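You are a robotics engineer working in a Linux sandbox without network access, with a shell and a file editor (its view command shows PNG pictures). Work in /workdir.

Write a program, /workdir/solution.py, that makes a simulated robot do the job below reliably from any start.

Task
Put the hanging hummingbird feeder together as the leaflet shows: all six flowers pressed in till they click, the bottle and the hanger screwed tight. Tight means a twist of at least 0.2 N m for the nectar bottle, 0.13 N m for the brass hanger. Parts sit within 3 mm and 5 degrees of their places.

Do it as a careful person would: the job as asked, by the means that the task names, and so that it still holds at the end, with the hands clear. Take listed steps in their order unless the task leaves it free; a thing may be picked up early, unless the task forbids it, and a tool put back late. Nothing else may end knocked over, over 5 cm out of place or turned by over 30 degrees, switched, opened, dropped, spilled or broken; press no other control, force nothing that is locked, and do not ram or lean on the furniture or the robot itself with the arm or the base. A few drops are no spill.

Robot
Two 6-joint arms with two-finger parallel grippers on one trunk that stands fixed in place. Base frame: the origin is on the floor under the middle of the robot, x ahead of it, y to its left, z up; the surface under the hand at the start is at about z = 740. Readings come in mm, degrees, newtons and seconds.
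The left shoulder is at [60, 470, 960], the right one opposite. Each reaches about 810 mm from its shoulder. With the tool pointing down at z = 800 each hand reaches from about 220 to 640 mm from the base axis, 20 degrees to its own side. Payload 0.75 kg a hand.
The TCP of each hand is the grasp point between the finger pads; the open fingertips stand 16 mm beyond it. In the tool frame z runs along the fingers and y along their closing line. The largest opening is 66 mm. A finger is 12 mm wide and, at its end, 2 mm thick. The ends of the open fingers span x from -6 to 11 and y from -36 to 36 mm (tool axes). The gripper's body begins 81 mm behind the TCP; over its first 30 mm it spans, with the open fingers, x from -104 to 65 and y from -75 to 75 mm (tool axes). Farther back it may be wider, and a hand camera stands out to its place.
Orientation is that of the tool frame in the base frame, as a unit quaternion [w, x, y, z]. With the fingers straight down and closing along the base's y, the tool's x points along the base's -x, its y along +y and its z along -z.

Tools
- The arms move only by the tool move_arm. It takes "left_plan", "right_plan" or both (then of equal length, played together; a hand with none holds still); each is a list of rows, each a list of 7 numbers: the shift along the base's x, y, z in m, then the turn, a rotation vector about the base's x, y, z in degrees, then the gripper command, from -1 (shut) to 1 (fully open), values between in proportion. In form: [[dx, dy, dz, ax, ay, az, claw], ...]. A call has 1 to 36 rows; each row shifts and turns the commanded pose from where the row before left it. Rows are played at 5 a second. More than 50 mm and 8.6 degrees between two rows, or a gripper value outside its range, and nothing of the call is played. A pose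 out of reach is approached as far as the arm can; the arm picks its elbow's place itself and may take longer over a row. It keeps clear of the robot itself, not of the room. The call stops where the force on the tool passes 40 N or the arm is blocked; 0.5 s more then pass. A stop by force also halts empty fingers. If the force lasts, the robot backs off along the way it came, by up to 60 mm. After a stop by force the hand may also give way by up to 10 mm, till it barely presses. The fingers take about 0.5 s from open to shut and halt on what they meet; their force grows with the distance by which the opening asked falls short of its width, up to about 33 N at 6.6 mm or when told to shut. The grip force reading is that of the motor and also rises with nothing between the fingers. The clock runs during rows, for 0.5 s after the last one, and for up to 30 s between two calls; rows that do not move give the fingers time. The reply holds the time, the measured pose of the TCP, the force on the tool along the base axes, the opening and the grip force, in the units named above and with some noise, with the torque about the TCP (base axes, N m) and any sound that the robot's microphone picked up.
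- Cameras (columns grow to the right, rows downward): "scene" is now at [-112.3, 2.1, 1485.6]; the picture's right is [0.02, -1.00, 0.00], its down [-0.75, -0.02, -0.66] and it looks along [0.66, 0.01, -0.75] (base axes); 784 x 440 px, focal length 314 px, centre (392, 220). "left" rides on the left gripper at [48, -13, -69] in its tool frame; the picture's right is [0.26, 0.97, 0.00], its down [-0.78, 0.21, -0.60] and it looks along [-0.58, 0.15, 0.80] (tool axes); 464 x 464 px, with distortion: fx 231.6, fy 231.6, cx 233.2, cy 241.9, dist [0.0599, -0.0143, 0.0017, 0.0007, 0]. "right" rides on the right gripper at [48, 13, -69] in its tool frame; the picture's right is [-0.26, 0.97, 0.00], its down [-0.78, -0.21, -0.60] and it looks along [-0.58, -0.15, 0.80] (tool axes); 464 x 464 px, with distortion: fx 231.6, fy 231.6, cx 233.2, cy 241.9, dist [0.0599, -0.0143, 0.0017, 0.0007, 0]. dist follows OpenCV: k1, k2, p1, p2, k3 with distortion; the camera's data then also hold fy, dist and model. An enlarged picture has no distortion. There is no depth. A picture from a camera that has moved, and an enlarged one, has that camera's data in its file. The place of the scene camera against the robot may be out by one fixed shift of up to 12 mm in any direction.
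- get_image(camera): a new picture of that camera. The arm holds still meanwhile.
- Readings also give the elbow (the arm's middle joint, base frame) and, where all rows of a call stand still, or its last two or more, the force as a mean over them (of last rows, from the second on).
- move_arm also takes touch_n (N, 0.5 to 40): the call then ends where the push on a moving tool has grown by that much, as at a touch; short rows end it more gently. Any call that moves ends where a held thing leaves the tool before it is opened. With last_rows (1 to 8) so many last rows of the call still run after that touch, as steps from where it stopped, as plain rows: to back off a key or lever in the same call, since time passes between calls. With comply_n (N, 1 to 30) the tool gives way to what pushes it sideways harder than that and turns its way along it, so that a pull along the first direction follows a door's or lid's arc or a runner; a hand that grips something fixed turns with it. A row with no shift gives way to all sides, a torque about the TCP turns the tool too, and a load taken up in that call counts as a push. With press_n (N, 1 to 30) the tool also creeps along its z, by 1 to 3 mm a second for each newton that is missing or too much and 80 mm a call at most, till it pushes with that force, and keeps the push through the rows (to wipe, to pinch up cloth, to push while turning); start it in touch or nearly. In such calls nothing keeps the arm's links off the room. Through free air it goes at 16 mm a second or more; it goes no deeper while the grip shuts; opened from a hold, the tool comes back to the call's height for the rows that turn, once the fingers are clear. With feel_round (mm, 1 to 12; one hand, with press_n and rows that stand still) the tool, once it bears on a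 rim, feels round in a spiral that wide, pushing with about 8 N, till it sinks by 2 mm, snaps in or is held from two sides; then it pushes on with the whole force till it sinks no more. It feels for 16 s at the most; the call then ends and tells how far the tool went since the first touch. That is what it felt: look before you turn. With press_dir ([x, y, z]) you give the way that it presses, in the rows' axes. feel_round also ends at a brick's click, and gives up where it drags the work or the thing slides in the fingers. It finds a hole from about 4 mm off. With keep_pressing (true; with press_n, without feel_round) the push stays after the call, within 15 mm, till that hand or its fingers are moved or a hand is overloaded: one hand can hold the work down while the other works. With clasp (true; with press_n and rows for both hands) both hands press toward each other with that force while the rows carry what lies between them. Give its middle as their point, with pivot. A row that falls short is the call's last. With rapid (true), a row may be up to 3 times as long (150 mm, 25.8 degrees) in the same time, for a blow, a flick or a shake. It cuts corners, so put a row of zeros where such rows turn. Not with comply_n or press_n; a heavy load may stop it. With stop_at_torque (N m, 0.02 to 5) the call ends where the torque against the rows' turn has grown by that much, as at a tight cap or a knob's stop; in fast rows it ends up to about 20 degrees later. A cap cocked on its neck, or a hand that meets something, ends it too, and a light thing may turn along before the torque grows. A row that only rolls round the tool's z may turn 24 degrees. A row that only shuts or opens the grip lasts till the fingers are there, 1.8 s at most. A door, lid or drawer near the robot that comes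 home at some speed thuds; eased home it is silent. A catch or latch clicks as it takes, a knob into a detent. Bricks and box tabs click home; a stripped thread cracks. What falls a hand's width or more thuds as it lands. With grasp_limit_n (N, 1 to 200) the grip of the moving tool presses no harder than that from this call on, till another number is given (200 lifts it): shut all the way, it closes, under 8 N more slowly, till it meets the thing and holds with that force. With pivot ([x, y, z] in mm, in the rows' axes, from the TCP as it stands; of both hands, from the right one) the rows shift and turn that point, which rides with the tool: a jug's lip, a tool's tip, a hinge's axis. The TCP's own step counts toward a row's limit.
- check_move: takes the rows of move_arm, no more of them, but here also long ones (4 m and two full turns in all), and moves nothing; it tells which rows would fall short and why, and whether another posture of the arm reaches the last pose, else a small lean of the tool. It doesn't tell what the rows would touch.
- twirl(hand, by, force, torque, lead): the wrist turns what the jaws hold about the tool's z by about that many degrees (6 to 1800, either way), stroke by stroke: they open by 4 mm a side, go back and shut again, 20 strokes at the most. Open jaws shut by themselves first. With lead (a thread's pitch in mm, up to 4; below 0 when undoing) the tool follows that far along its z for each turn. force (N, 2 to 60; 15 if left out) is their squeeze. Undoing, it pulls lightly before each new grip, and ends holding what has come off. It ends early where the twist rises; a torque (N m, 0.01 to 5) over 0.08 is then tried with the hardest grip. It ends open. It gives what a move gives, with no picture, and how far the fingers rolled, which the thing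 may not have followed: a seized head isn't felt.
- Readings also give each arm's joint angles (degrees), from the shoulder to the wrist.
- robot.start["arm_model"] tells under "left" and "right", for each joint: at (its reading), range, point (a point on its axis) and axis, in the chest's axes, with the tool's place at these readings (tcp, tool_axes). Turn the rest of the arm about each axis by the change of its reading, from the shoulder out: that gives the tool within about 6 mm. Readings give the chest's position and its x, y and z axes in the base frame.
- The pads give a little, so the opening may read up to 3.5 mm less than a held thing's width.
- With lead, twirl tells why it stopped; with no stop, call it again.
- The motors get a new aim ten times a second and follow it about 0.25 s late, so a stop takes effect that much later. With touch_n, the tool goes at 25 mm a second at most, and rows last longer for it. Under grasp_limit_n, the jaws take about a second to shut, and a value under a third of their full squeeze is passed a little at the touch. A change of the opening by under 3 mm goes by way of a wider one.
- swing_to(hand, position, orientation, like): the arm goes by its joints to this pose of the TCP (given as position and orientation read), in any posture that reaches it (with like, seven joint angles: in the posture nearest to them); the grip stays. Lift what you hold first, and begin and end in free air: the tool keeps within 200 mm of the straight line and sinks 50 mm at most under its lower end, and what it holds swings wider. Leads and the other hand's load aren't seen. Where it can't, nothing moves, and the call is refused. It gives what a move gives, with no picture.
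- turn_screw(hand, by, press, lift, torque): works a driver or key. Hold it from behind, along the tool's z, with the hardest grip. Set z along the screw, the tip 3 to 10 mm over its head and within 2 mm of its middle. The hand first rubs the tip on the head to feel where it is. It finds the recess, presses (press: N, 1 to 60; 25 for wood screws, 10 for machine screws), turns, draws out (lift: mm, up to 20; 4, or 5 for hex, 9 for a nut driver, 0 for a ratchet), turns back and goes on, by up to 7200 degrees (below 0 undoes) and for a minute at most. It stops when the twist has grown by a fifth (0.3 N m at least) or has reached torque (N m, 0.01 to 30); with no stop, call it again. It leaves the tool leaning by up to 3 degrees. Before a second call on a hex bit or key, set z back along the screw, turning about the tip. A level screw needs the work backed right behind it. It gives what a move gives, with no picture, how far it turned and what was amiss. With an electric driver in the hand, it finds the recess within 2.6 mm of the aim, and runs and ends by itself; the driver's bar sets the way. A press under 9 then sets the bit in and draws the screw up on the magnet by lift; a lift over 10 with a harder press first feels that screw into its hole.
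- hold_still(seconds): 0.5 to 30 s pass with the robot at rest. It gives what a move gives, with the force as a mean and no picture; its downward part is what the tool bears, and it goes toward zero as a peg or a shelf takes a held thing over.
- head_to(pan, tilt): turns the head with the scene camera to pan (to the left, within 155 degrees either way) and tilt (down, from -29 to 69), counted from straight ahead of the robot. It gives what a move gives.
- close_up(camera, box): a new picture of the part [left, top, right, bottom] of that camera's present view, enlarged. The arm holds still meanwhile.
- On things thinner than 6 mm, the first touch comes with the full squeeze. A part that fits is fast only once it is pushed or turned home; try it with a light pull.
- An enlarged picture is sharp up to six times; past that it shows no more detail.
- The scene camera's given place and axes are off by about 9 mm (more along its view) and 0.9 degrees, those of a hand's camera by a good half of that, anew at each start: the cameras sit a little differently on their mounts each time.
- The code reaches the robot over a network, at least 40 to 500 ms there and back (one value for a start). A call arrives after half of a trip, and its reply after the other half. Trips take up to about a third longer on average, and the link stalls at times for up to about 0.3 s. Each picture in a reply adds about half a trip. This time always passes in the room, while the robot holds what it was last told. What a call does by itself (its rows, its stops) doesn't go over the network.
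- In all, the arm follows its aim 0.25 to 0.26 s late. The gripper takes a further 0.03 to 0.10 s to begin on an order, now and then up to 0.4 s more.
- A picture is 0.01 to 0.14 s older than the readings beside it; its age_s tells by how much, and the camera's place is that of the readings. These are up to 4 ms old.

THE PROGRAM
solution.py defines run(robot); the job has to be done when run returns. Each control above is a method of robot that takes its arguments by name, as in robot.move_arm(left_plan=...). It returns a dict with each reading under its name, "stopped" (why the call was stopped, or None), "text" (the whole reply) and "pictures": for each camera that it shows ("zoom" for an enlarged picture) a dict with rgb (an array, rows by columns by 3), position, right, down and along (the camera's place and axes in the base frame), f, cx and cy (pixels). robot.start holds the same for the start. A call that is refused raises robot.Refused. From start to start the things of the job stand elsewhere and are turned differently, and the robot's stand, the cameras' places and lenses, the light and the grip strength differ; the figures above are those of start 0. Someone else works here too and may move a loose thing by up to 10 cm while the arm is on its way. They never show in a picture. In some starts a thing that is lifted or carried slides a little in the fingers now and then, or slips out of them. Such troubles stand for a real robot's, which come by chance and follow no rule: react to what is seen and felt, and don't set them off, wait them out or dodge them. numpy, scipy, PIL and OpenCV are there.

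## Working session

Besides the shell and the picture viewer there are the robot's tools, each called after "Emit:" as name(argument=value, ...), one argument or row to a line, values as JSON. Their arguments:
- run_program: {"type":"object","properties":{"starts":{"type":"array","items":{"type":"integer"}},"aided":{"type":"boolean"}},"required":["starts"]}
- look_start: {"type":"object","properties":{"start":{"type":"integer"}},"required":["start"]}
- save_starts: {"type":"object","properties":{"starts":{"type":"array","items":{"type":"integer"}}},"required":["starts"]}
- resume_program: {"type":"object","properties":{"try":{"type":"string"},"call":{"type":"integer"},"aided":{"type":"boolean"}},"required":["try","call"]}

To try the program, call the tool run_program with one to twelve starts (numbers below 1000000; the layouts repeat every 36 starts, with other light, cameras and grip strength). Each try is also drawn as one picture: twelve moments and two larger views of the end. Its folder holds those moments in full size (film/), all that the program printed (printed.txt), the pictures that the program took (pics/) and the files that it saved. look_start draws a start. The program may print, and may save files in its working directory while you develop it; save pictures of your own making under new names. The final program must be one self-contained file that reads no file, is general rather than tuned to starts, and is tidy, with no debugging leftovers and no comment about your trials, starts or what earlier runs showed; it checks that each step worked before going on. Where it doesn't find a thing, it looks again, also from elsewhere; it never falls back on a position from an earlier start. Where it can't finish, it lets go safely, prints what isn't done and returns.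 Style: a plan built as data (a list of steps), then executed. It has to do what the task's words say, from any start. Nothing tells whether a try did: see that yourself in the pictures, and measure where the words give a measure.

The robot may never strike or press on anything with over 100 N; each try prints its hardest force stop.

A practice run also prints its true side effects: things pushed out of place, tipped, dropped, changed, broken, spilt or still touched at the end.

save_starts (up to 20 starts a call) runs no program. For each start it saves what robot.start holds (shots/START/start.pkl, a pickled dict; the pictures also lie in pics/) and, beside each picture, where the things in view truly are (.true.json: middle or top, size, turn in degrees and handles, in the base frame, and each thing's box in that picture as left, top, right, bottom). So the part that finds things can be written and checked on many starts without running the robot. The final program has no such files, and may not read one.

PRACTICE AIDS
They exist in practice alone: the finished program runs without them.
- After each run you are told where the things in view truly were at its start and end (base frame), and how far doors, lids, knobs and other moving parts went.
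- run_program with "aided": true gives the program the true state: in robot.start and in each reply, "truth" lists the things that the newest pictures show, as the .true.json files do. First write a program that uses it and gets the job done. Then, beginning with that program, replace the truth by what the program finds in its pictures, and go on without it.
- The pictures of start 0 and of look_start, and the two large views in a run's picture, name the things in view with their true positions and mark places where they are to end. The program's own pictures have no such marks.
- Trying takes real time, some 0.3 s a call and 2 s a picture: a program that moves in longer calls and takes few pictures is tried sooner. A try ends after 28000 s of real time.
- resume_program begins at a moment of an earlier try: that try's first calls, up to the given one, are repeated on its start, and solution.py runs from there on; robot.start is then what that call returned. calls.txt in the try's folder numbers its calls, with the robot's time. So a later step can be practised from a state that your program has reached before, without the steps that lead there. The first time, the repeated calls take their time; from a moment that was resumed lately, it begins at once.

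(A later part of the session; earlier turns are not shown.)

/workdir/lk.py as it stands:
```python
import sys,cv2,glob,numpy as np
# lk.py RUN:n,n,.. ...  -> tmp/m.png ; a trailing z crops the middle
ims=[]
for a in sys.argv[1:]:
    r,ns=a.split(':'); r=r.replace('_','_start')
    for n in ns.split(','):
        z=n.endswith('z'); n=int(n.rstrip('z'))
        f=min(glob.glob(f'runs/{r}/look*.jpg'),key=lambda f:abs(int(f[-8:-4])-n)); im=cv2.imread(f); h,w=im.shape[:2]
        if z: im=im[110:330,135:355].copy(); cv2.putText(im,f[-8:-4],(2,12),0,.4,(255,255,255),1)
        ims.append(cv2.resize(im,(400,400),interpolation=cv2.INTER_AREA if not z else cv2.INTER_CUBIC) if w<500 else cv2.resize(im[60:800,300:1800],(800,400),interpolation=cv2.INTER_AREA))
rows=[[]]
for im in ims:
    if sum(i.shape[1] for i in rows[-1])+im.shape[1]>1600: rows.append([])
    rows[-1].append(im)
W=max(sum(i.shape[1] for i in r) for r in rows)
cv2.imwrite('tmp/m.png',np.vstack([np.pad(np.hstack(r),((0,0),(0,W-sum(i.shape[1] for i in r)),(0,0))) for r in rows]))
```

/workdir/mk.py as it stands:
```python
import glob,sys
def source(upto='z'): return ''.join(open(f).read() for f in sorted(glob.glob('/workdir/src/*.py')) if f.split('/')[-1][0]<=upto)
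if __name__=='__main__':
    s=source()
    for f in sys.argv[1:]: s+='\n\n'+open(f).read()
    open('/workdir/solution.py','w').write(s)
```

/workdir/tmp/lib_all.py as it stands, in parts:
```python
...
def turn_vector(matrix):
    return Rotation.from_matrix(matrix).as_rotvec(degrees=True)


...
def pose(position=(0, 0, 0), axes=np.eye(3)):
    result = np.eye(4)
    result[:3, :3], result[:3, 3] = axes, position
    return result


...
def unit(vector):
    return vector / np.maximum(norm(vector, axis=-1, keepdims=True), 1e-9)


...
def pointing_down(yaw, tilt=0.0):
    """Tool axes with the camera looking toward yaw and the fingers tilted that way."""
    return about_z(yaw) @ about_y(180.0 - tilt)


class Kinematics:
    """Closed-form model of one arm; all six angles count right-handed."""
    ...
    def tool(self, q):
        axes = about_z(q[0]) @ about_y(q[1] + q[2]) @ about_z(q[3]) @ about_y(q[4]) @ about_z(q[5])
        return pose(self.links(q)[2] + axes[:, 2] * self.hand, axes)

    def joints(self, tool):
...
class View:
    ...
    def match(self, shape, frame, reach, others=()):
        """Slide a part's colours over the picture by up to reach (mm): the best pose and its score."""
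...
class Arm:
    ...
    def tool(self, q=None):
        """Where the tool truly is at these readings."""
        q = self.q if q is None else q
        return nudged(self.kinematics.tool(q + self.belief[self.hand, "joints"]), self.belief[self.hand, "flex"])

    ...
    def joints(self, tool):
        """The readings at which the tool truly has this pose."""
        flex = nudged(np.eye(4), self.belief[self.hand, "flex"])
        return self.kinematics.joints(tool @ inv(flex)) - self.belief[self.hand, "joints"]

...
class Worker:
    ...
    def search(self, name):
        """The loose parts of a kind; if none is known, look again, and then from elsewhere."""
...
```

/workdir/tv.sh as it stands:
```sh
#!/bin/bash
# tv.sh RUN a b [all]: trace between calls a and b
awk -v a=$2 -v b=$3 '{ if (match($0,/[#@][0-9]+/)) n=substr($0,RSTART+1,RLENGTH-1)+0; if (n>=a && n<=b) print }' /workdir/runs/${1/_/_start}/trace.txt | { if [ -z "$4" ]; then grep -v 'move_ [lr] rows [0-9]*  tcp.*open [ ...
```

```bash
cd /workdir; python3 lk.py 036_41:237z,240z,244z,264z,342,344,345,336; cat src/c_parts.py
```

```text
class Kind(NamedTuple):
    """What is known of a sort of part before it is seen."""
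    shape: Shape
    colour: int          # by which it is looked for
    period: float        # turn after which it looks the same; 0 for any
    rests: dict          # the odds of each tilt of its axis at which it can lie, the likeliest first
    grip: tuple          # where the fingers pinch it: (radius, height)
    width: float         # across that place
    bite: float          # how far the fingertips reach past that place
    sag: float = 0.0     # how much lower it is pinched from the side
    rights: float = 0.0  # the lean from which it falls back on its foot
    count: int = 1
    screwed: bool = False
    heavy: bool = False


PORTS = around(6, 43.7, 5.0)
EYELET = [(10.9 + 2.2 * np.cos(a), 2.2 * np.sin(a)) for a in np.linspace(0, 2 * np.pi, 9)]
PETAL = [(0, 10.4), (6.4, 10.4), (6.5, 16.7), (5.5, 18), (0, 18)]
SPOKES = [spoke @ pose(axes=turn((-90, 0, 0))) for spoke in around(6, 0.0, 4.3)]
KINDS = {
    "ring": Kind(
        Shape((RED, tube(83, 91.9, 0, 8.9)), (RED, tube(63, 66.9, 0, 8.9)),
              *[(RED, rod(2.9, 67, 83), spoke) for spoke in SPOKES]),
        RED, 60, {0: 1}, (87.5, 4.5), 9, 3.5),
    "cover": Kind(
        Shape((RED, [(17.4, 0), (63, 0), (63, 5), (22.8, 5), (22.8, 18.4), (17.4, 18.4), (17.4, 0)]),
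              *[(DARK, [(0, 0.05), (4.2, 0.05)], port) for port in PORTS]),
        RED, 60, {0: 1}, (0, 11.5), 45.6, 5, sag=-4),
    "basin": Kind(
        Shape((WHITE, [(0, 0), (67, 0), (67, 11.8), (62.3, 11.8), (60.1, 31.8), (56.5, 31.8),
                       (56.5, 10), (0, 10)]),
              (RED, tube(12.5, 16.4, 10, 48))),
        RED, 0, {0: 1}, (0, 39), 32.8, 8, heavy=True),
    "bottle": Kind(
        Shape((WHITE, rod(11.9, 0, 12.7)), (RED, rod(21.2, 12.7, 15.8)),
              (WHITE, [(0, 15.8), (20.2, 15.8), (25.8, 25), (29, 34), (29, 111.8), (0, 111.8)]),
              (RED, rod(3.7, 125.9, 152)), (YELLOW, rod(3.7, 152, 162)),
              (RED, [(0, 111.8), (29, 111.8), (29, 122.9), (26.5, 125.9), (0, 125.9)])),
        RED, 0, {0: 1, 90: 1}, (0, 110), 58, 10, sag=22, screwed=True),
    "moat": Kind(
        Shape((GREEN, [(4.5, 0), (26, 0), (26, 22.2), (24, 22.2), (24, 7), (8, 7), (8, 26),
                       (4.5, 26), (4.5, 0)])),
        GREEN, 0, {0: 1, 90: 0.65}, (0, 13), 52, 7, rights=24),
    "flower": Kind(
        Shape((YELLOW, [(0, 0), (2.7, 0), (3.6, 1.5), (3.6, 10.4), (0, 10.4)]),
              *[(YELLOW, PETAL, petal) for petal in around(5, 5.2)], (DARK, [(0, 13.6), (2, 13.6)])),
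        YELLOW, 72, {0: 1, 47: 0.9, 180: 0.75, 90: 0.65}, (0, 14.5), 22.4, 2.8, count=6),
    "hanger": Kind(
        Shape((YELLOW, [(0, 0), (13, 0), (13, 14.7), (12, 16.7), (0, 16.7)]),
              (YELLOW, EYELET, pose((0, 0, 28.4), turn((90, 0, 0))))),
        YELLOW, 180, {0: 1, 111: 0.9}, (0, 9), 26, 5, rights=24, screwed=True),
}

TABLE = 740.0
WORKSPACE = np.array([[205.0, -430.0], [790.0, 790.0]])
SIDES = (-700.0, 810.0)
FINGER_EDGE = np.array([[-16.5, 3.9, -24], [-2.2, 0, 16], [7.6, 0, 16], [7.6, 2.3, 16], [13.8, 14.9, -14]])
FINGERTIP = np.array([2.0, 0.0, 16.0])
WIDE_OPEN = 66.0
```

View /workdir/tmp/m.png

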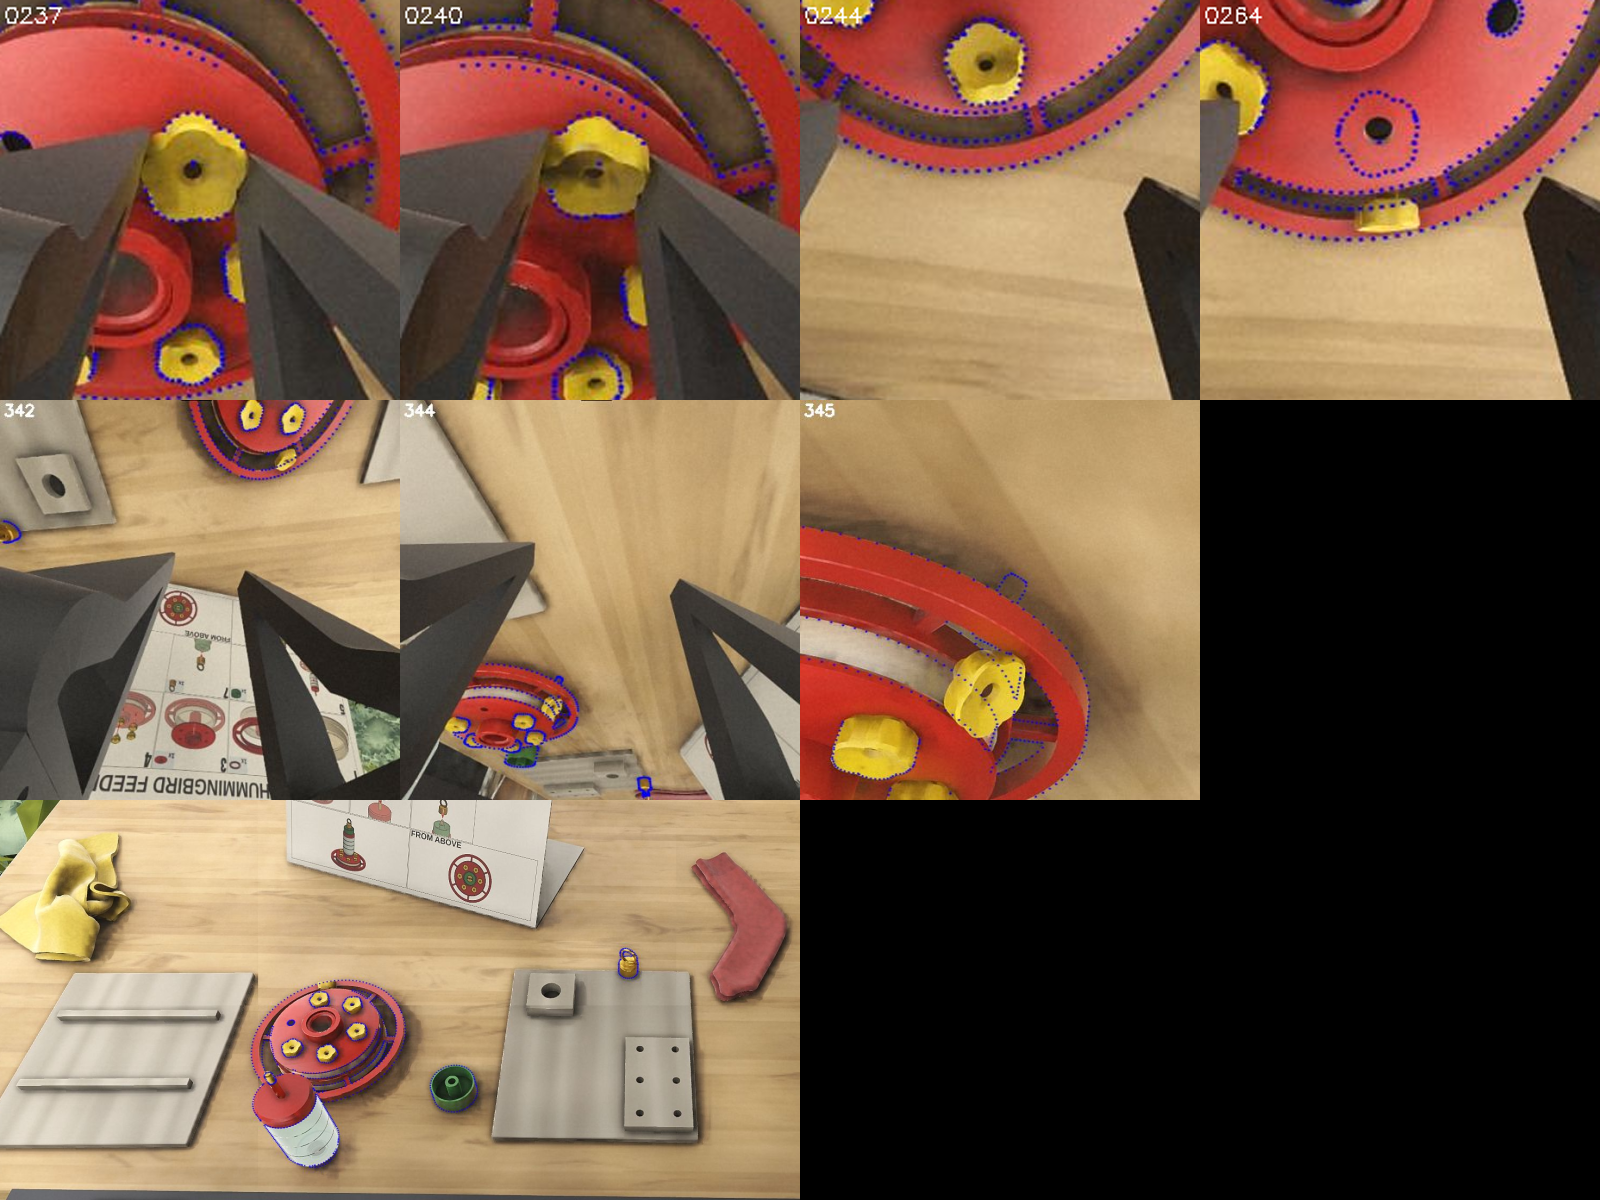

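```bash
cd /workdir; W=150 ./tv.sh 036_41 226 239 all | grep '^#'; echo; W=150 ./tv.sh 036_41 313 323 all | grep '^#'; echo; grep -h "'press_n': 10, 'feel_round'" runs/0{29,30,36}*/trace.txt | grep -c snap; grep "'press_n': 10, 'feel_round'" runs/0{29,30,36}*/trace.txt | grep -v snap | sed 's/runs.//; s/.trace.txt: *//; s/move_.*tcp//' | cut -c1-200
```

```text
#226 l rows 26 tcp [456.5,388.3,844.9] F [1,0,2] T -0.01 open 20.9 
#228 l rows 4 tcp [458.8,392.4,816.9] F [1,-0,2] T -0.01 open 21.1 
#229 l rows 3 tcp [458.6,394,815.3] F [1,0,1] T 0.01 open 21.1 
#230 l rows 3 tcp [458.7,395.1,815.2] F [-2,0,1] T 0.00 open 21.1 
#231 l rows 3 tcp [459.6,395.1,814.8] F [0,0,1] T -0.01 open 21.1 
#233 l rows 3 tcp [461.7,393,812.2] F [0,1,2] T 0.02 open 21.1 
#234 l rows 3 tcp [459.7,394.2,809.8] F [-6,-0,0] T -0.02 open 21.1 
#235 l rows 3 tcp [462.3,394.6,808.9] F [-3,0,1] T 0.04 open 21.1 
#236 l rows 3 tcp [462.4,393.6,809.1] F [-1,1,1] T 0.02 open 21.1 
#238 l rows 16 {p: 10, feel: 3} tcp [466.8,395.1,800.2] F [-7,1,10] T 0.04 open 21.1 the left went: [2.5, 1.9, -2.5]
#239 l rows 4 {p: 1} tcp [466.9,395.1,800.5] F [-3,-0,2] T -0.01 open 21.1 

#313 l rows 28 tcp [459.2,393.9,839.1] F [2,-0,2] T 0.03 open 21.1 
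#315 l rows 4 tcp [459.1,396.5,815.6] F [1,-0,1] T 0.00 open 21.1 
#316 l rows 3 tcp [459.2,398.3,814.2] F [1,0,1] T 0.02 open 21.1 
#318 l rows 3 tcp [458,397.3,808.5] F [-0,0,2] T -0.02 open 21.1 
#319 l rows 3 tcp [459.9,397.9,807.8] F [1,1,1] T -0.01 open 21.1 
#320 l rows 3 tcp [458.8,399.3,807.2] F [-0,0,0] T 0.01 open 21.1 
#321 l rows 3 tcp [459.6,398.1,807.4] F [0,-0,0] T 0.01 open 21.1 
#323 l rows 16 {p: 10, feel: 3} tcp [461.3,399.1,791.5] F [-2,0,6] T -0.03 open 21.1 the left went: [-1.2, 1.4, -9.9] heard: snap stopped in row 16: i

108
029_start2#342  [519.2,318.9,800.3] F [-2.0,-0.0,6.0] T -0.01 open 20.8 the left went: [-5.7, -0.4, -0.1]
029_start2#410  [484.3,327.9,791.2] F [-3.0,1.0,2.0] T 0.01 open 21.1 the left went: [-0.3, 0.3, -0.2] stopped in row 11: it sank and bears again, or is held from two sides
029_start3#444  [465.6,292.9,792.0] F [-2.0,0.0,2.0] T 0.01 open 20.8 the left went: [-2.9, 6.5, -8.4] stopped in row 16: it sank and bears again, or is held from two sides
030_start14#295  [432.4,192.9,798.3] F [4.0,-0.0,14.0] T 0.02 open 20.8 the left went: [1.6, -0.7, -0.3]
030_start16#281  [520.3,203.7,800.1] F [-7.0,4.0,10.0] T 0.03 open 21.0 the left went: [2.9, -1.1, -1.9]
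030_start17#126  [463.0,250.7,790.8] F [-1.0,0.0,5.0] T 0.01 open 20.9 the left went: [-0.4, 0.1, -0.7] stopped in row 12: it sank and bears again, or is held from two sides
030_start17#290  [501.1,180.2,792.4] F [0.0,-0.0,6.0] T -0.01 open 20.9 the left went: [-7.8, 1.6, -6.9] stopped in row 16: it sank and bears again, or is held from two sides
030_start18#110  [488.4,379.4,793.1] F [-0.0,-1.0,5.0] T 0.02 open 21.2 the left went: [-0.3, 0.1, -0.7] stopped in row 11: it sank and bears again, or is held from two sides
030_start19#248  [334.5,359.8,791.2] F [-1.0,0.0,2.0] T -0.02 open 21.1 the left went: [-2.1, 1.2, -0.3] stopped in row 16: it sank and bears again, or is held from two sides
030_start3#205  [459.9,284.4,791.9] F [-5.0,1.0,8.0] T 0.00 open 21.1 the left went: [0.4, -0.1, -0.2] stopped in row 11: it sank and bears again, or is held from two sides
036_start37#345  [574.6,259.5,803.3] F [9.0,-3.0,10.0] T 0.05 open 20.9 the left went: [-0.8, -0.8, 0.0]
036_start37#415  [598.0,295.1,801.1] F [9.0,-2.0,10.0] T -0.01 open 20.9 the left went: [-0.5, -0.2, -0.4]
036_start37#428  [599.9,292.6,800.9] F [11.0,-4.0,9.0] T 0.04 open 20.9 the left went: [-2.4, 0.3, -0.1]
036_start41#96  [408.8,422.7,801.6] F [-8.0,2.0,12.0] T 0.04 open 21.1 the left went: [2.0, -0.2, -1.7]
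036_start41#137  [374.4,380.1,791.4] F [-2.0,0.0,5.0] T -0.02 open 21.2 the left went: [-0.4, 0.2, -0.2] stopped in row 16: it sank and bears again, or is held from two sides
036_start41#199  [445.7,357.3,790.9] F [-3.0,2.0,8.0] T 0.02 open 21.1 the left went: [1.4, 0.4, -0.3] stopped in row 16: it sank and bears again, or is held from two sides
036_start41#238  [466.8,395.1,800.2] F [-7.0,1.0,10.0] T 0.04 open 21.1 the left went: [2.5, 1.9, -2.5]
036_start44#124  [422.4,62.4,793.8] F [-2.0,1.0,8.0] T 0.01 open 21.3 the right went: [-3.4, -1.5, -0.1]
036_start44#238  [472.6,113.6,800.7] F [9.0,-5.0,9.0] T -0.06 open 21.1 the left went: [-1.4, -1.4, -1.8]
036_start45#161  [400.3,172.5,794.6] F [-1.0,2.0,7.0] T -0.00 open 20.9 the left went: [-6.4, 0.5, -8.4] stopped in row 16: it sank and bears again, or is held from two sides
036_start46#206  [300.6,245.8,791.5] F [0.0,2.0,2.0] T -0.06 open 21.2 the left went: [-2.7, 1.0, -8.2] stopped in row 16: it sank and bears again, or is held from two sides
036_start46#256  [334.8,269.7,802.2] F [-2.0,-3.0,9.0] T 0.03 open 20.9 the left went: [-0.2, 0.6, -2.1]
036_start46#314  [325.6,267.4,797.2] F [3.0,-2.0,8.0] T -0.02 open 20.9 the left went: [0.1, 0.0, -2.0]
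036_start51#100  [418.5,364.1,792.3] F [-1.0,-0.0,9.0] T 0.02 open 20.7 the left went: [-1.6, 0.9, -6.9] stopped in row 16: it sank and bears again, or is held from two sides
036_start51#162  [397.9,334.4,792.2] F [-0.0,1.0,9.0] T 0.02 open 21.0 the left went: [-0.2, 0.1, -0.2] stopped in row 10: it sank and bears again, or is held from two sides
036_start51#279  [458.0,363.9,792.2] F [4.0,3.0,12.0] T -0.07 open 21.0 the left went: [1.3, 0.3, -0.1]
```

```bash
cd /workdir; W=170 ./tv.sh 036_44 700 752; 
```

```text
#700 l rows 4 {p: 7.5} tcp [435.5,91.5,936.9] F [6,-6,8] T 0.10 open 25.4 
#701 l rows 3 {p: 7.5} tcp [435.3,91.3,936.5] F [-2,-0,4] T 0.05 open 25.0 
twist 8 0.05 rel 328/215
#702 l rows 4 {p: 3} tcp [432.9,90.9,933.4] F [-4,1,3] T 0.13 open 25.2 
twist 3 0.13 rel 328/215
#703 l rows 4 {p: 7.5} tcp [433.1,90.6,932.5] F [-3,0,11] T -0.01 open 25.1 
#704 l rows 3 {p: 7.5} tcp [433.4,89.8,929.5] F [-6,2,10] T 0.17 open 22.9 
twist 8 0.17 rel 328/215
#705 l rows 4 {p: 10.0} tcp [433.5,89.8,929.5] F [-5,1,12] T 0.12 open 22.9 
#706 l rows 3 {p: 10.0} tcp [432.8,89.1,918.5] F [-8,2,8] T 0.18 open 20.2 
twist 10 0.18 rel 328/214
height -28.8 entry 12.5 true r0z947t0
#707 l rows 4 {p: 1} tcp [432.7,89.2,918.5] F [-6,1,3] T 0.09 open 20.0 
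release hanger bottle @707
regrip hanger left @709
look#711 l RIN BOT COV MOA HAN
bot [0.2,-3.3,0.2] tilt 0.0/0 | moa [-1.2,-3.4,0.6] tilt 0.0/0 | han [-0.7,-3.5,1] tilt 0.1/0
pick hanger left spin -3 slant 0 cost 0 @711
#712 l rows 5 tcp [439.8,95,934.8] F [-1,0,-2] T -0.00 open 38.7 stopped in row 5: the arm was blocked (hand on something outside)
= TROUBLE @712 in pick: the left arm was stopped in row 5 (left hand): the arm was blocked (hand on something outside); the commanded pose is now the measured one
recover @712
let_go @712
allow_for_drop hanger @716
survey @716
#717 l rows 33 tcp [427.2,107.6,1012.1] F [-2,0,-1] T -0.03 open 66.0 left hand out of reach, approached as far as the arm can: row 3 (row 3: joint 5 at its end (1 is at 
look#725 s RIN BOT bas COV MOA HAN FLO FLO FLO FLO
rin [0,-2.7,0.4] tilt 0.1/0 | bot [-0.4,-4,0.1] tilt 0.0/0 | bas [-0.4,-3.6,-0] tilt 0.0/0 | cov [0.4,-2.4,0.3] tilt 0.1/0
screw_on hanger @725
pick hanger left spin 204 slant 0 cost 1 @725
#726 l rows 33 tcp [434.6,100.3,1021.9] F [-1,2,0] T -0.01 open 66.0 left hand out of reach, approached as far as the arm can: row 16 (row 16: the arm is stretched; short
look#727 l RIN BOT MOA han FLO FLO FLO
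han [-0.8,-3.9,1.6] tilt 0.1/0
look#730 l RIN BOT MOA han FLO FLO FLO
bot [0.1,-3.4,0.1] tilt 0.0/0 | moa [-1.2,-3.4,0.6] tilt 0.0/0 | han [1.2,-2,3] tilt 3.9/0
stroke hanger @734
#735 l rows 5 {p: 3} tcp [449,91.1,946] F [-7,5,1] T 0.24 open 24.8 
twist 3 0.24 rel 329/213
#736 l rows 4 {p: 7.5} tcp [449.5,90.8,943.1] F [1,-1,14] T 0.15 open 24.7 
#737 l rows 3 {p: 7.5} tcp [450.1,92.5,942.1] F [-8,8,8] T 0.17 open 25.4 
twist 8 0.17 rel 328/213
#738 l rows 4 {p: 10.0} tcp [450.4,92.1,941.8] F [-5,4,15] T 0.14 open 25.2 
#739 l rows 3 {p: 10.0} tcp [453.1,95.1,935.4] F [-7,9,10] T 0.09 open 23.5 
twist 10 0.09 rel 328/213
#740 l rows 4 {p: 3} tcp [456.9,96.2,934.6] F [-0,3,3] T 0.25 open 22.5 
twist 3 0.25 rel 329/210
#741 l rows 4 {p: 7.5} tcp [456.7,95,934.5] F [3,2,16] T 0.07 open 22.5 
#742 l rows 3 {p: 7.5} tcp [457.9,94.7,934.5] F [0,3,10] T 0.34 open 22.5 
twist 8 0.34 rel 329/203
height -12.7 entry 12.5 true r0z947t0
#743 l rows 4 {p: 1} tcp [457.9,94.7,934.6] F [-2,4,3] T 0.17 open 22.5 
release hanger bottle @743
after rel 328/202
confirm hanger left @745
look#746 l RIN BOT COV MOA HAN FLO FLO FLO FLO
bot [1.3,-3.6,0] tilt 0.0/0 | moa [1,-3.6,0.5] tilt 0.0/0 | han [0.4,-3.8,0.1] tilt 0.2/0
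height -0.2 entry 12.5 true r0z947t0
= hanger ok 516-746 r0z947t0
CHECKPOINT 746 flower
press_home flower @746
clicks @746
clicks @746
clicks @746
clicks @746
clicks @746
clicks @746
clicks @746
= flower ok 746-746 r44z776t0 r44z776t0 r45z776t0 r43z776t0 r43z776t0 r44z776t0
let_go @746
#751 l rows 31 tcp [426.4,118.7,988.1] F [-1,1,-2] T 0.03 open 66.0 left hand out of reach, approached as far as the arm can: row 5 (row 5: joint 5 at its end (1 is at th
= left []
```

```bash
cd /workdir; W=130 ./tv.sh 036_44 530 700 | grep -v '^look\|tilt' | awk '/^twist/{printf " | %s",$0; next} {printf "\n%s",$0}' | sed 's/ l rows [0-9]*//; s/twist //' | cut -c1-130
```

```text
set_down hanger @530
release hanger @534
examine hanger @537
pick hanger left spin 288 slant 0 cost 5 @537
lower_in hanger @549
hover hanger @549
#550 tcp [426.1,66.9,994] F [-2,2,-2] T 0.02 open 24.3 left hand out of reach, approached as far as the arm can: row 27 
#559 {p: 3} tcp [437.8,93.1,958.7] F [5,-4,6] T 0.00 open 24.3 
height 11.3 entry 12.5 true r3z960t1
#560 {p: 5, feel: 3} tcp [437.1,96.2,950.2] F [-1,1,-0] T -0.00 open 24.2 the left went: [-0.4, 3.1, -8.7] stopped in ro
height 3.5 entry 12.5 true r0z952t0
stroke hanger @561
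#562 {p: 3} tcp [438.5,96,950] F [-4,4,8] T 0.01 open 24.2  | 3 0.01 rel 329/206
#563 {p: 3} tcp [438.9,95.7,949.8] F [-3,3,3] T 0.04 open 24.2  | 3 0.04 rel 329/174
#564 {p: 3} tcp [439.3,95.3,949.5] F [-3,3,3] T 0.06 open 24.2  | 3 0.06 rel 329/143
#565 {p: 3} tcp [439.2,94.8,949.3] F [-1,0,4] T 0.01 open 24.2  | 3 0.01 rel 329/110
#566 {p: 3} tcp [438.9,93.9,949.1] F [-3,1,4] T 0.03 open 24.3  | 3 0.03 rel 329/78
#567 {p: 3} tcp [438.2,93.6,948.9] F [4,-7,4] T 0.06 open 24.3  | 3 0.06 rel 329/46
#568 {p: 3} tcp [437.6,93.3,948.7] F [3,-6,5] T 0.02 open 24.3  | 3 0.02 rel 329/14
#569 {p: 3} tcp [437,93.8,948.6] F [3,-3,4] T 0.02 open 24.3  | 3 0.02 rel 329/342
#570 {p: 3} tcp [437,94.5,948.3] F [2,-3,6] T 0.03 open 24.3  | 3 0.03 rel 329/310
#571 {p: 3} tcp [436.8,95.1,948.1] F [2,-2,6] T 0.04 open 24.3  | 3 0.04 rel 329/294
height 1.1 entry 12.5 true r0z951t0
#572 {p: 1} tcp [436.7,95.1,948.2] F [-1,0,-2] T 0.02 open 24.3 
release hanger bottle @572
regrip hanger left @574
pick hanger left spin -122 slant 0 cost 0 @577
stroke hanger @588
#589 {p: 3} tcp [437.6,92.5,945.6] F [2,-3,1] T 0.02 open 24.4  | 3 0.02 rel 328/259
#590 {p: 3} tcp [436.9,92.8,945.2] F [-7,6,8] T 0.02 open 24.4  | 3 0.02 rel 328/226
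#591 {p: 3} tcp [436.2,94,944.9] F [-6,7,5] T 0.02 open 24.4  | 3 0.02 rel 328/194
#592 {p: 3} tcp [436.3,95.2,944.6] F [-8,8,6] T 0.06 open 24.4  | 3 0.06 rel 328/162
#593 {p: 3} tcp [437.2,96.2,944.7] F [-6,5,6] T 0.05 open 24.4  | 3 0.05 rel 328/129
#594 {p: 3} tcp [438.4,96.5,944.3] F [1,-0,6] T -0.02 open 24.4  | 3 -0.02 rel 328/97
#595 {p: 3} tcp [440,96.2,944.2] F [-0,1,2] T 0.03 open 24.4  | 3 0.03 rel 328/65
#596 {p: 3} tcp [440.6,95.7,943.6] F [1,-1,3] T 0.04 open 24.4  | 3 0.04 rel 328/32
#597 {p: 3} tcp [441.1,94.2,943.6] F [3,-2,7] T 0.03 open 24.4  | 3 0.03 rel 328/0
#598 {p: 3} tcp [440.9,93.4,943.4] F [3,-1,5] T 0.05 open 24.4  | 3 0.05 rel 328/338
height 1.2 entry 12.5 true r0z950t0
#599 {p: 1} tcp [440.8,93.3,943.5] F [0,2,-1] T 0.06 open 24.4 
release hanger bottle @599
regrip hanger left @601
pick hanger left spin -164 slant 0 cost 0 @604
stroke hanger @611
#612 {p: 3} tcp [438.4,94.4,948.8] F [-0,1,12] T 0.03 open 25.4  | 3 0.03 rel 328/307
#613 {p: 3} tcp [438.3,94.5,948.4] F [-5,4,2] T 0.00 open 25.2  | 3 0.00 rel 328/275
#614 {p: 3} tcp [438.6,94.4,948.1] F [-7,7,6] T 0.05 open 25.2  | 3 0.05 rel 328/243
#615 {p: 3} tcp [438.8,94.5,947.8] F [-6,5,4] T 0.04 open 25.2  | 3 0.04 rel 328/212
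#616 {p: 3} tcp [438.9,94.3,947.7] F [-6,6,5] T 0.03 open 25.2  | 3 0.03 rel 328/181
#617 {p: 3} tcp [438.9,94,947.4] F [2,-2,8] T 0.02 open 25.2  | 3 0.02 rel 328/149
#618 {p: 3} tcp [438.7,93.9,947.4] F [-0,1,4] T 0.06 open 25.2  | 3 0.06 rel 328/117
#619 {p: 3} tcp [438.3,93.8,947] F [2,-1,5] T 0.01 open 25.2  | 3 0.01 rel 328/86
#620 {p: 3} tcp [438.1,93.9,946.7] F [4,-2,6] T 0.03 open 25.2  | 3 0.03 rel 328/54
#621 {p: 3} tcp [438.1,94,946.6] F [4,-4,6] T 0.01 open 25.2  | 3 0.01 rel 328/32
height -0.3 entry 12.5 true r1z949t0
#622 {p: 1} tcp [438.1,94.1,946.6] F [5,-4,2] T 0.02 open 25.2 
release hanger bottle @622
regrip hanger left @624
pick hanger left spin 142 slant 0 cost 0 @627
stroke hanger @635
#636 {p: 3} tcp [437.8,93.6,945.5] F [-2,4,5] T 0.06 open 24.2  | 3 0.06 rel 329/0
#637 {p: 3} tcp [437.7,93.7,945.3] F [-5,6,5] T 0.03 open 24.2  | 3 0.03 rel 329/327
#638 {p: 3} tcp [437.7,93.8,945] F [-6,6,5] T 0.03 open 24.2  | 3 0.03 rel 328/296
#639 {p: 3} tcp [437.8,93.8,944.7] F [-6,6,5] T 0.01 open 24.2  | 3 0.01 rel 328/264
#640 {p: 3} tcp [438.1,93.7,944.5] F [-7,6,5] T 0.03 open 24.2  | 3 0.03 rel 328/232
#641 {p: 3} tcp [438.3,93.6,944.4] F [2,-1,5] T 0.03 open 24.2  | 3 0.03 rel 329/199
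#642 {p: 3} tcp [438.2,93.3,944.3] F [4,-3,6] T 0.08 open 24.3  | 3 0.08 rel 329/167
#643 {p: 7.5} tcp [438.1,93.3,944.2] F [2,-1,9] T -0.00 open 24.2 
#644 {p: 7.5} tcp [438,93.7,944.2] F [4,-3,8] T 0.04 open 24.2  | 8 0.04 rel 329/157
#645 {p: 3} tcp [438.2,93.4,944] F [3,-3,5] T 0.05 open 24.2  | 3 0.05 rel 329/125
#646 {p: 3} tcp [438.2,93.5,943.7] F [1,-2,2] T 0.02 open 24.2  | 3 0.02 rel 329/93
#647 {p: 3} tcp [438.3,93.4,943.5] F [3,-3,8] T 0.04 open 24.2  | 3 0.04 rel 329/81
height -0.9 entry 12.5 true r0z947t0
#648 {p: 1} tcp [438.1,93.4,943.6] F [-1,1,-3] T 0.01 open 24.2 
release hanger bottle @648
regrip hanger left @650
pick hanger left spin 95 slant 0 cost 0 @653
stroke hanger @661
#662 {p: 3} tcp [438.2,93.2,944.9] F [1,-1,3] T 0.06 open 25.2  | 3 0.06 rel 329/49
#663 {p: 3} tcp [438,93.3,944.7] F [-6,7,5] T -0.00 open 25.2  | 3 -0.00 rel 329/16
#664 {p: 3} tcp [438,93.3,944.5] F [-6,6,5] T 0.02 open 25.2  | 3 0.02 rel 329/344
#665 {p: 3} tcp [437.9,93.3,944.3] F [-6,6,5] T 0.00 open 25.2  | 3 0.00 rel 329/312
#666 {p: 3} tcp [438.2,93.3,944] F [-6,7,6] T 0.05 open 25.2  | 3 0.05 rel 329/280
#667 {p: 3} tcp [438.2,93.3,943.8] F [-2,4,-1] T 0.06 open 25.2  | 3 0.06 rel 329/248
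#668 {p: 3} tcp [437.7,92.1,943.2] F [3,-3,5] T 0.09 open 25.4  | 3 0.09 rel 328/228
#669 {p: 7.5} tcp [437.7,92.1,943.2] F [2,-3,9] T 0.02 open 25.1 
#670 {p: 7.5} tcp [437.3,91.8,942.5] F [4,-5,6] T 0.06 open 24.4  | 8 0.06 rel 328/228
#671 {p: 3} tcp [436.8,92,941.4] F [1,-0,0] T 0.19 open 25.4  | 3 0.19 rel 329/216
#672 {p: 7.5} tcp [437,92.1,941.2] F [1,-1,10] T 0.08 open 25.2 
#673 {p: 7.5} tcp [436.7,92.6,940.2] F [3,-2,5] T 0.12 open 25.1  | 8 0.12 rel 329/216
#674 {p: 10.0} tcp [436.9,92.6,940.1] F [1,-2,11] T -0.03 open 25.0 
#675 {p: 10.0} tcp [437.4,93.4,939.1] F [2,-1,7] T 0.06 open 24.4  | 10 0.06 rel 329/216
#676 {p: 3} tcp [438.5,94.2,937.7] F [3,-1,2] T 0.07 open 25.4  | 3 0.07 rel 328/216
height -6.7 entry 12.5 true r0z947t0
#677 {p: 1} tcp [438.4,94.3,937.7] F [3,-3,2] T 0.07 open 25.1 
release hanger bottle @677
regrip hanger left @679
pick hanger left spin 137 slant 0 cost 0 @682
stroke hanger @689
#690 {p: 7.5} tcp [439.5,94.6,945.5] F [8,-5,6] T 0.08 open 24.4 
#691 {p: 7.5} tcp [439.4,95,945] F [6,-4,5] T 0.23 open 25.1  | 8 0.23 rel 328/216
#692 {p: 10.0} tcp [439.5,94.9,944.9] F [3,-1,10] T 0.16 open 25.0 
#693 {p: 10.0} tcp [439.6,95.7,943.9] F [6,-5,8] T 0.16 open 25.4  | 10 0.16 rel 328/215
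#694 {p: 12.5} tcp [439.5,95.7,943.7] F [4,-2,12] T 0.02 open 25.2 
#695 {p: 12.5} tcp [439.6,95.3,941.9] F [7,-4,10] T -0.02 open 24.8  | 12 -0.02 rel 328/215
#696 {p: 3} tcp [438.2,93.4,939.8] F [6,-4,3] T 0.14 open 25.4  | 3 0.14 rel 328/215
#697 {p: 7.5} tcp [438.3,93.3,939.6] F [5,-5,8] T 0.08 open 25.2 
#698 {p: 7.5} tcp [438.2,93.3,938.8] F [7,-5,4] T 0.08 open 24.8  | 8 0.08 rel 328/215
#699 {p: 3} tcp [435.6,91.4,937.1] F [3,-4,3] T 0.13 open 25.4  | 3 0.13 rel 328/215
#700 {p: 7.5} tcp [435.5,91.5,936.9] F [6,-6,8] T 0.10 open 25.4 
```

```bash
cd /workdir; python3 lk.py 036_44:711,727,730,746; for r in 37 40 43 44 45 46 47 48; do echo $r $(grep 'after rel\|^height.*entry 12.5' runs/036_start$r/trace.txt | tail -4 | tr -s ' ') $(grep twist runs/036_start$r/trace.txt | tail -5 | tr -s ' ' | sed 's/twist//; s/rel [0-9]*//'); done
```

```text
37 after rel 105/191 after rel 105/64 after rel 104/61 3 0.27 /65 8 0.12 /65 10 0.27 /65 3 0.35 /61 8 0.30 /61
40 after rel 331/152 after rel 330/323 3 0.06 /63 3 0.05 /31 3 0.02 /359 3 0.27 /330 8 0.45 /323
43 after rel 356/285 after rel 356/142 8 -0.03 /234 3 0.02 /202 3 0.05 /171 3 0.10 /150 8 0.29 /142
44 after rel 328/47 after rel 328/202 3 0.24 /213 8 0.17 /213 10 0.09 /213 3 0.25 /210 8 0.34 /203
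45 after rel 278/167 after rel 278/60 3 0.01 /110 3 0.07 /83 3 0.07 /74 3 0.27 /62 8 0.29 /61
46 after rel 104/188 after rel 104/324 3 0.01 /56 3 0.05 /24 3 0.05 /352 3 0.33 /330 8 0.43 /324
47 after rel 338/50 after rel 338/321 3 0.03 /60 3 0.08 /28 8 0.06 /19 3 0.07 /347 3 0.42 /322
48 after rel 351/21 after rel 352/235 3 0.06 /259 3 0.24 /236 8 0.16 /235 10 0.11 /235 12 0.32 /235
```

View /workdir/tmp/m.png

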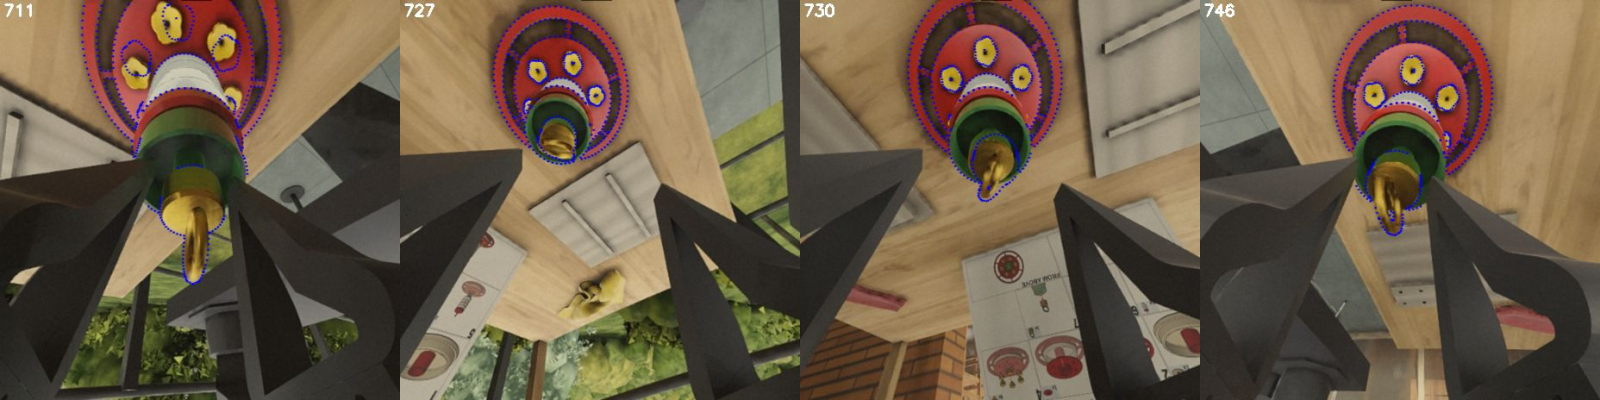

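```bash
cd /workdir; cat > exp/flip.py <<'E'
def run(robot):
    K=Kinematics(robot.start['arm_model']['left'],np.array(robot.start['chest position']))
    def show(t,r):
        x=[l for l in r['text'].split('\n') if 'reach' in l or 'stopped' in l or 'swing' in l or 'posture' in l]
        print(t,r['left_position'],r['left_joint angles'],' '.join(x)[:110]); return r
    def mv(d,n,t=''): return show(t or f'mv{d}',robot.move_arm(left_plan=[[d[0]/1000/n,d[1]/1000/n,d[2]/1000/n,0,0,0,1]]*n+[[0,0,0,0,0,0,1]]*2))
    def unflip(r,pull=0):
        w,*xyz=r['left_orientation']; T=pose(r['left_position'],Rotation.from_quat([*xyz,w]).as_matrix())
        p=T[:3,3]-pull*unit(T[:3,3]-K.shoulder); q=K.joints(pose(p,T[:3,:3]))
        try: return show(f'swing{pull}',robot.swing_to(hand='left',position=p.tolist(),orientation=r['left_orientation'],like=[-q[0],q[1],0,q[2],-q[3],q[4],-q[5]]))
        except robot.Refused as e: print('refused',pull,str(e)[:200]); return r
    def mend(r):
        for pull in (0,10,30):
            if r['left_joint angles'][3]<12: r=unflip(r,pull)
        return r
    r=show('start',robot.start)
    r=mv((0,0,-20),3); r=mv((0,0,-20),3)
    r=mend(r)
    r=mv((-30,15,40),4)
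    for out,n in ((45,4),(60,4),(35,2),(50,2),(42,6),(80,3)):
        r=mv((.89*out,-.45*out,0),n); r=mv((-.89*out,.45*out,0),n); r=mend(r)
E
python3 mk.py exp/flip.py
```

```text
(no output)
```

Emit:
resume_program(
  try="036_start51",
  call=296,
  aided=true,
)

```text
start 51: the program ran to its end; ended at 680 s after 27 calls; force stops 0; side effects: none; picture: runs/037_start51/film.png
truly, at the start (base frame, mm): feeder basin middle [436.0, 331.0, 764.0], turned -163.0 degrees; perch ring middle [439.0, 555.0, 763.0], turned -91.0 degrees; feeder cover middle [354.0, 95.0, 758.0], turned -90.0 degrees; ant moat middle [504.0, 27.0, 762.0], turned 149.0 degrees; feeder flower middle [456.0, -52.0, 758.0], turned -63.0 degrees; feeder flower middle [534.0, 112.0, 758.0], turned -175.0 degrees; feeder flower middle [328.0, -97.0, 749.0], turned 61.0 degrees; feeder flower middle [262.0, 193.0, 749.0], turned 159.0 degrees; feeder flower middle [256.0, -40.0, 749.0], turned -94.0 degrees; feeder flower middle [498.0, 215.0, 749.0], turned -75.0 degrees; nectar bottle middle [571.0, 211.0, 821.0], turned 7.0 degrees; brass hanger middle [258.0, 82.0, 761.0], turned -86.0 degrees; right feeder parts board middle [410.0, 45.0, 752.0], turned -90.0 degrees; left feeder parts board middle [439.0, 555.0, 749.0], turned -91.0 degrees; red sock middle [645.0, -153.0, 748.0], its own corners (two of the hem, then the upper outer ends) [[503.0, -121.0, 752.0], [639.0, -219.0, 748.0], [796.0, -141.0, 751.0], [768.0, -93.0, 756.0]], the middle of its top edge [616.0, -149.0, 746.0], 100% lying open; red sock middle [645.0, -149.0, 742.0], its own corners (two of the hem, then the upper outer ends) [[502.0, -117.0, 744.0], [639.0, -216.0, 742.0], [797.0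, -138.0, 743.0], [767.0, -86.0, 745.0]], the middle of its top edge [616.0, -145.0, 741.0], 100% lying open
truly, at the end (base frame, mm): feeder basin middle [436.0, 330.0, 764.0], turned -163.0 degrees; perch ring middle [437.0, 330.0, 756.0], turned -136.0 degrees; feeder cover middle [436.0, 331.0, 781.0], turned -61.0 degrees; ant moat middle [504.0, 27.0, 762.0], turned 149.0 degrees; feeder flower middle [457.0, 293.0, 776.0], turned -96.0 degrees; feeder flower middle [413.0, 294.0, 776.0], turned 42.0 degrees; feeder flower middle [459.0, 369.0, 776.0], turned -173.0 degrees; feeder flower middle [392.0, 332.0, 776.0], turned -44.0 degrees; feeder flower middle [480.0, 330.0, 776.0], turned -97.0 degrees; feeder flower middle [415.0, 370.0, 776.0], turned 26.0 degrees; nectar bottle middle [464.0, 210.0, 769.0], turned -92.0 degrees; brass hanger middle [258.0, 82.0, 761.0], turned -86.0 degrees; right feeder parts board middle [410.0, 45.0, 752.0], turned -90.0 degrees; left feeder parts board middle [439.0, 555.0, 749.0], turned -91.0 degrees; feeder leaflet middle [806.0, 301.0, 873.0], turned -81.0 degrees
0.0, 1.7, -3.2, 109.8, -4.4] 
swing0 [576.7, 204.2, 895.1] [28.3, 70.3, 0.0, 2.4, -3.2, 109.6, -4.4] 
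swing10 [570.5, 207.5, 888.2] [28.3, 71.3, 0.0, 1.9, -3.3, 111.5, -4.3] 
swing30 [562.4, 211.3, 889.1] [28.3, 71.3, 0.0, 1.8, -3.3, 114.2, -4.3] 
mv(-30, 15, 40) [562.4, 211.3, 889.1] [28.3, 71.3, 0.0, 1.7, -3.3, 114.2, -4.3] 
mv(40.05, -20.25, 0) [562.4, 211.3, 889.0] [28.3, 71.4, 0.0, 1.7, -3.3, 114.2, -4.3] 
mv(-40.05, 20.25, 0) [562.4, 211.3, 888.9] [28.3, 71.4, 0.0, 1.6, -3.3, 114.2, -4.3] 
swing0 [561.3, 212.5, 884.1] [28.3, 71.5, 0.0, 2.5, -3.3, 114.1, -4.3] 
swing10 [556.3, 215.2, 880.3] [28.3, 71.5, 0.0, 3.5, -3.4, 115.2, -4.3] 
swing30 [549.3, 218.7, 880.5] [28.3, 71.5, 0.0, 3.7, -3.4, 117.4, -4.3] 
mv(53.4, -27.0, 0) [552.8, 217.3, 859.0] [28.3, 71.5, 0.0, 8.0, -3.4, 113.4, -4.3] left hand out of reach, approached as far as the arm can: row 3 (row 3: the arm is stretched; short by 15.0 mm
mv(-53.4, 27.0, 0) [546.5, 220.4, 880.3] [28.3, 71.5, 0.0, 3.9, -3.4, 118.2, -4.3] 
swing0 [545.7, 221.0, 874.5] [28.2, 71.6, 0.0, 5.1, -3.4, 117.8, -4.3] 
swing10 [541.1, 224.1, 869.7] [28.2, 71.6, 0.0, 6.4, -3.5, 118.5, -4.3] 
swing30 [533.5, 227.3, 870.4] [28.2, 71.6, 0.0, 6.8, -3.5, 120.8, -4.3] 
mv(31.150000000000002, -15.75, 0) [538.4, 225.7, 860.6] [28.2, 71.5, 0.0, 8.7, -3.6, 117.9, -4.3] left hand out of reach, approached as far as the arm can: row 2 (row 2: joint 2 at its end (1 is at the should
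mv(-31.150000000000002, 15.75, 0) [535.4, 227.2, 865.6] [28.2, 71.6, 0.0, 7.6, -3.7, 119.6, -4.3] 
swing0 [533.7, 228.1, 859.5] [28.2, 71.4, 0.0, 9.3, -3.6, 119.0, -4.3] 
swing10 [529.2, 230.7, 857.8] [28.2, 71.3, 0.0, 10.5, -3.6, 119.9, -4.3] 
swing30 [500.8, 245.8, 840.1] [28.3, 56.2, 0.0, 44.6, -3.4, 103.7, -3.3] 
mv(44.5, -22.5, 0) [526.7, 231.9, 857.0] [28.2, 69.0, 0.0, 15.3, -3.5, 118.1, -4.0] left hand out of reach, approached as far as the arm can: row 2 (row 2: joint 2 at its end (1 is at the should
mv(-44.5, 22.5, 0) [479.0, 257.2, 841.1] [28.3, 49.4, 0.0, 57.7, -3.2, 97.7, -2.9] 
mv(37.38, -18.900000000000002, 0) [516.8, 236.7, 858.5] [28.3, 60.1, 0.0, 32.8, -3.2, 109.7, -3.2] 
mv(-37.38, 18.900000000000002, 0) [476.6, 258.2, 840.5] [28.3, 48.8, 0.0, 58.9, -3.2, 97.1, -2.8] 
mv(71.2, -36.0, 0) [527.1, 231.0, 857.5] [28.3, 69.9, 0.0, 13.4, -3.6, 118.9, -4.0] left hand out of reach, approached as far as the arm can: row 3 (row 3: joint 2 at its end (1 is at the should
mv(-71.2, 36.0, 0) [453.9, 270.2, 843.4] [28.3, 42.5, 0.0, 70.2, -3.2, 91.4, -2.5]
```

```bash
cd /workdir; head -5 runs/037_start51/printed.txt
```

```text
start [574.3, 204.9, 940.2] [28.3, 66.1, 0.0, 1.9, -3.2, 111.4, -4.3] 
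mv(0, 0, -20) [575.0, 204.7, 922.1] [28.3, 67.9, 0.0, 1.8, -3.2, 111.0, -4.4] 
mv(0, 0, -20) [577.5, 203.4, 904.9] [28.3, 69.6, 0.0, 1.7, -3.2, 109.8, -4.4] 
swing0 [576.7, 204.2, 895.1] [28.3, 70.3, 0.0, 2.4, -3.2, 109.6, -4.4] 
swing10 [570.5, 207.5, 888.2] [28.3, 71.3, 0.0, 1.9, -3.3, 111.5, -4.3] 
```

```bash
cd /workdir; python3 - <<'E'
import glob,re,collections
C=collections.Counter()
for f in sorted(glob.glob('runs/0[23][0-9]_start*/trace.txt')):
    if not re.search('/(028|029|030|036)_',f) or '036_start51' in f: continue
    last=''
    for l in open(f):
        if re.match('[a-z_]+ ',l): last=l.split()[0]+' '+l.split()[1]
        if 'out of reach, app' in l:
            m=re.search(r'row \d+: ([^;(]*)',l); k=m.group(1).strip() if m else '?'
            C[k]+=1
            if 'stretch' in k or '3' in k: print(f[5:16],last,re.search(r'#\d+',l).group(0),re.search(r'rows \d+',l).group(0),re.search(r'tcp \S+',l).group(0),l.split('can:')[1].strip()[:75])
print(C)
E
```

```text
028_start2/ pick bottle #348 rows 23 tcp [533.7,183.0,939.6] row 14 (row 14: the arm is stretched; short by 6.0 mm and 2.0 degrees)
028_start8/ hover cover #66 rows 33 tcp [441.7,82.5,942.9] row 17 (row 17: the arm is stretched; short by 6.0 mm and 3.0 degrees)
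028_start8/ hover moat #504 rows 24 tcp [445.0,43.2,974.1] row 16 (row 16: the arm is stretched; short by 13.0 mm and 3.0 degrees)
029_start2/ pick bottle #364 rows 15 tcp [547.4,172.7,952.1] row 10 (row 10: the arm is stretched; short by 7.0 mm and 1.0 degrees)
036_start44 hover moat #501 rows 22 tcp [445.4,43.3,976.6] row 15 (row 15: the arm is stretched; short by 12.0 mm and 3.0 degrees)
036_start44 hover hanger #550 rows 36 tcp [426.1,66.9,994.0] row 27 (row 27: the arm is stretched; short by 5.0 mm and 3.0 degrees)
036_start44 pick hanger #726 rows 33 tcp [434.6,100.3,1021.9] row 16 (row 16: the arm is stretched; short by 3.0 mm and 4.0 degrees)
Counter({'the arm is stretched': 7, 'joint 6 at its end': 4, 'joint 4 at its end': 4, 'joint 5 at its end': 3})
```

```bash
cd /workdir; cat > exp/flip.py <<'E'
def run(robot):
    K=Kinematics(robot.start['arm_model']['left'],np.array(robot.start['chest position']))
    def show(t,r):
        x=[l for l in r['text'].split('\n') if 'reach' in l or 'stopped' in l or 'swing' in l or 'posture' in l]
        print(t,r['left_position'],r['left_joint angles'],' '.join(x).split('can:')[-1][:70]); return r
    def T(r):
        w,*xyz=r['left_orientation']; return pose(r['left_position'],Rotation.from_quat([*xyz,w]).as_matrix())
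    def Q(r): a=r['left_joint angles']; return np.array([-a[0],a[1],a[3],-a[4],a[5],-a[6]])
    def play(t,poses):
        rows=[[*(b[:3,3]-a[:3,3])/1000,*turn_vector(b[:3,:3]@a[:3,:3].T),1] for a,b in itertools.pairwise(poses)]
        return show(t,robot.move_arm(left_plan=np.array(rows+[[0,0,0,0,0,0,1]]*2).tolist()))
    def jl(t,r,d,n):
        return play(t,[K.tool(Q(r)+np.array(d)*k/n) for k in range(n+1)])
    r=show('start',robot.start); flipped=lambda r:r['left_joint angles'][3]<13
    r=jl('raise',r,(10,-12,0,0,0,0),6)
    q=K.joints(pose((400,420,1090),pointing_down(0))); G=K.tool(q); x,y,z,w=Rotation.from_matrix(G[:3,:3]).as_quat()
    try: r=show('swing',robot.swing_to(hand='left',position=G[:3,3].tolist(),orientation=[w,x,y,z],like=[-q[0],q[1],0,q[2],-q[3],q[4],-q[5]]))
    except robot.Refused as e: print('refused',str(e)[:200])
    if flipped(r):
        r=jl('pitch',r,(0,0,0,0,126-Q(r)[4],0),6)
        r=jl('straighten',r,(0,-4.5,9,0,12,0),6)
        r=jl('fold',r,(0,-12,25,0,0,0),6)
    if flipped(r):
        r=jl('straighten',r,(0,-4.5,9,0,30,0),8)
        r=jl('fold',r,(0,-12,25,0,0,0),6)
E
python3 mk.py exp/flip.py
```

```text
(no output)
```

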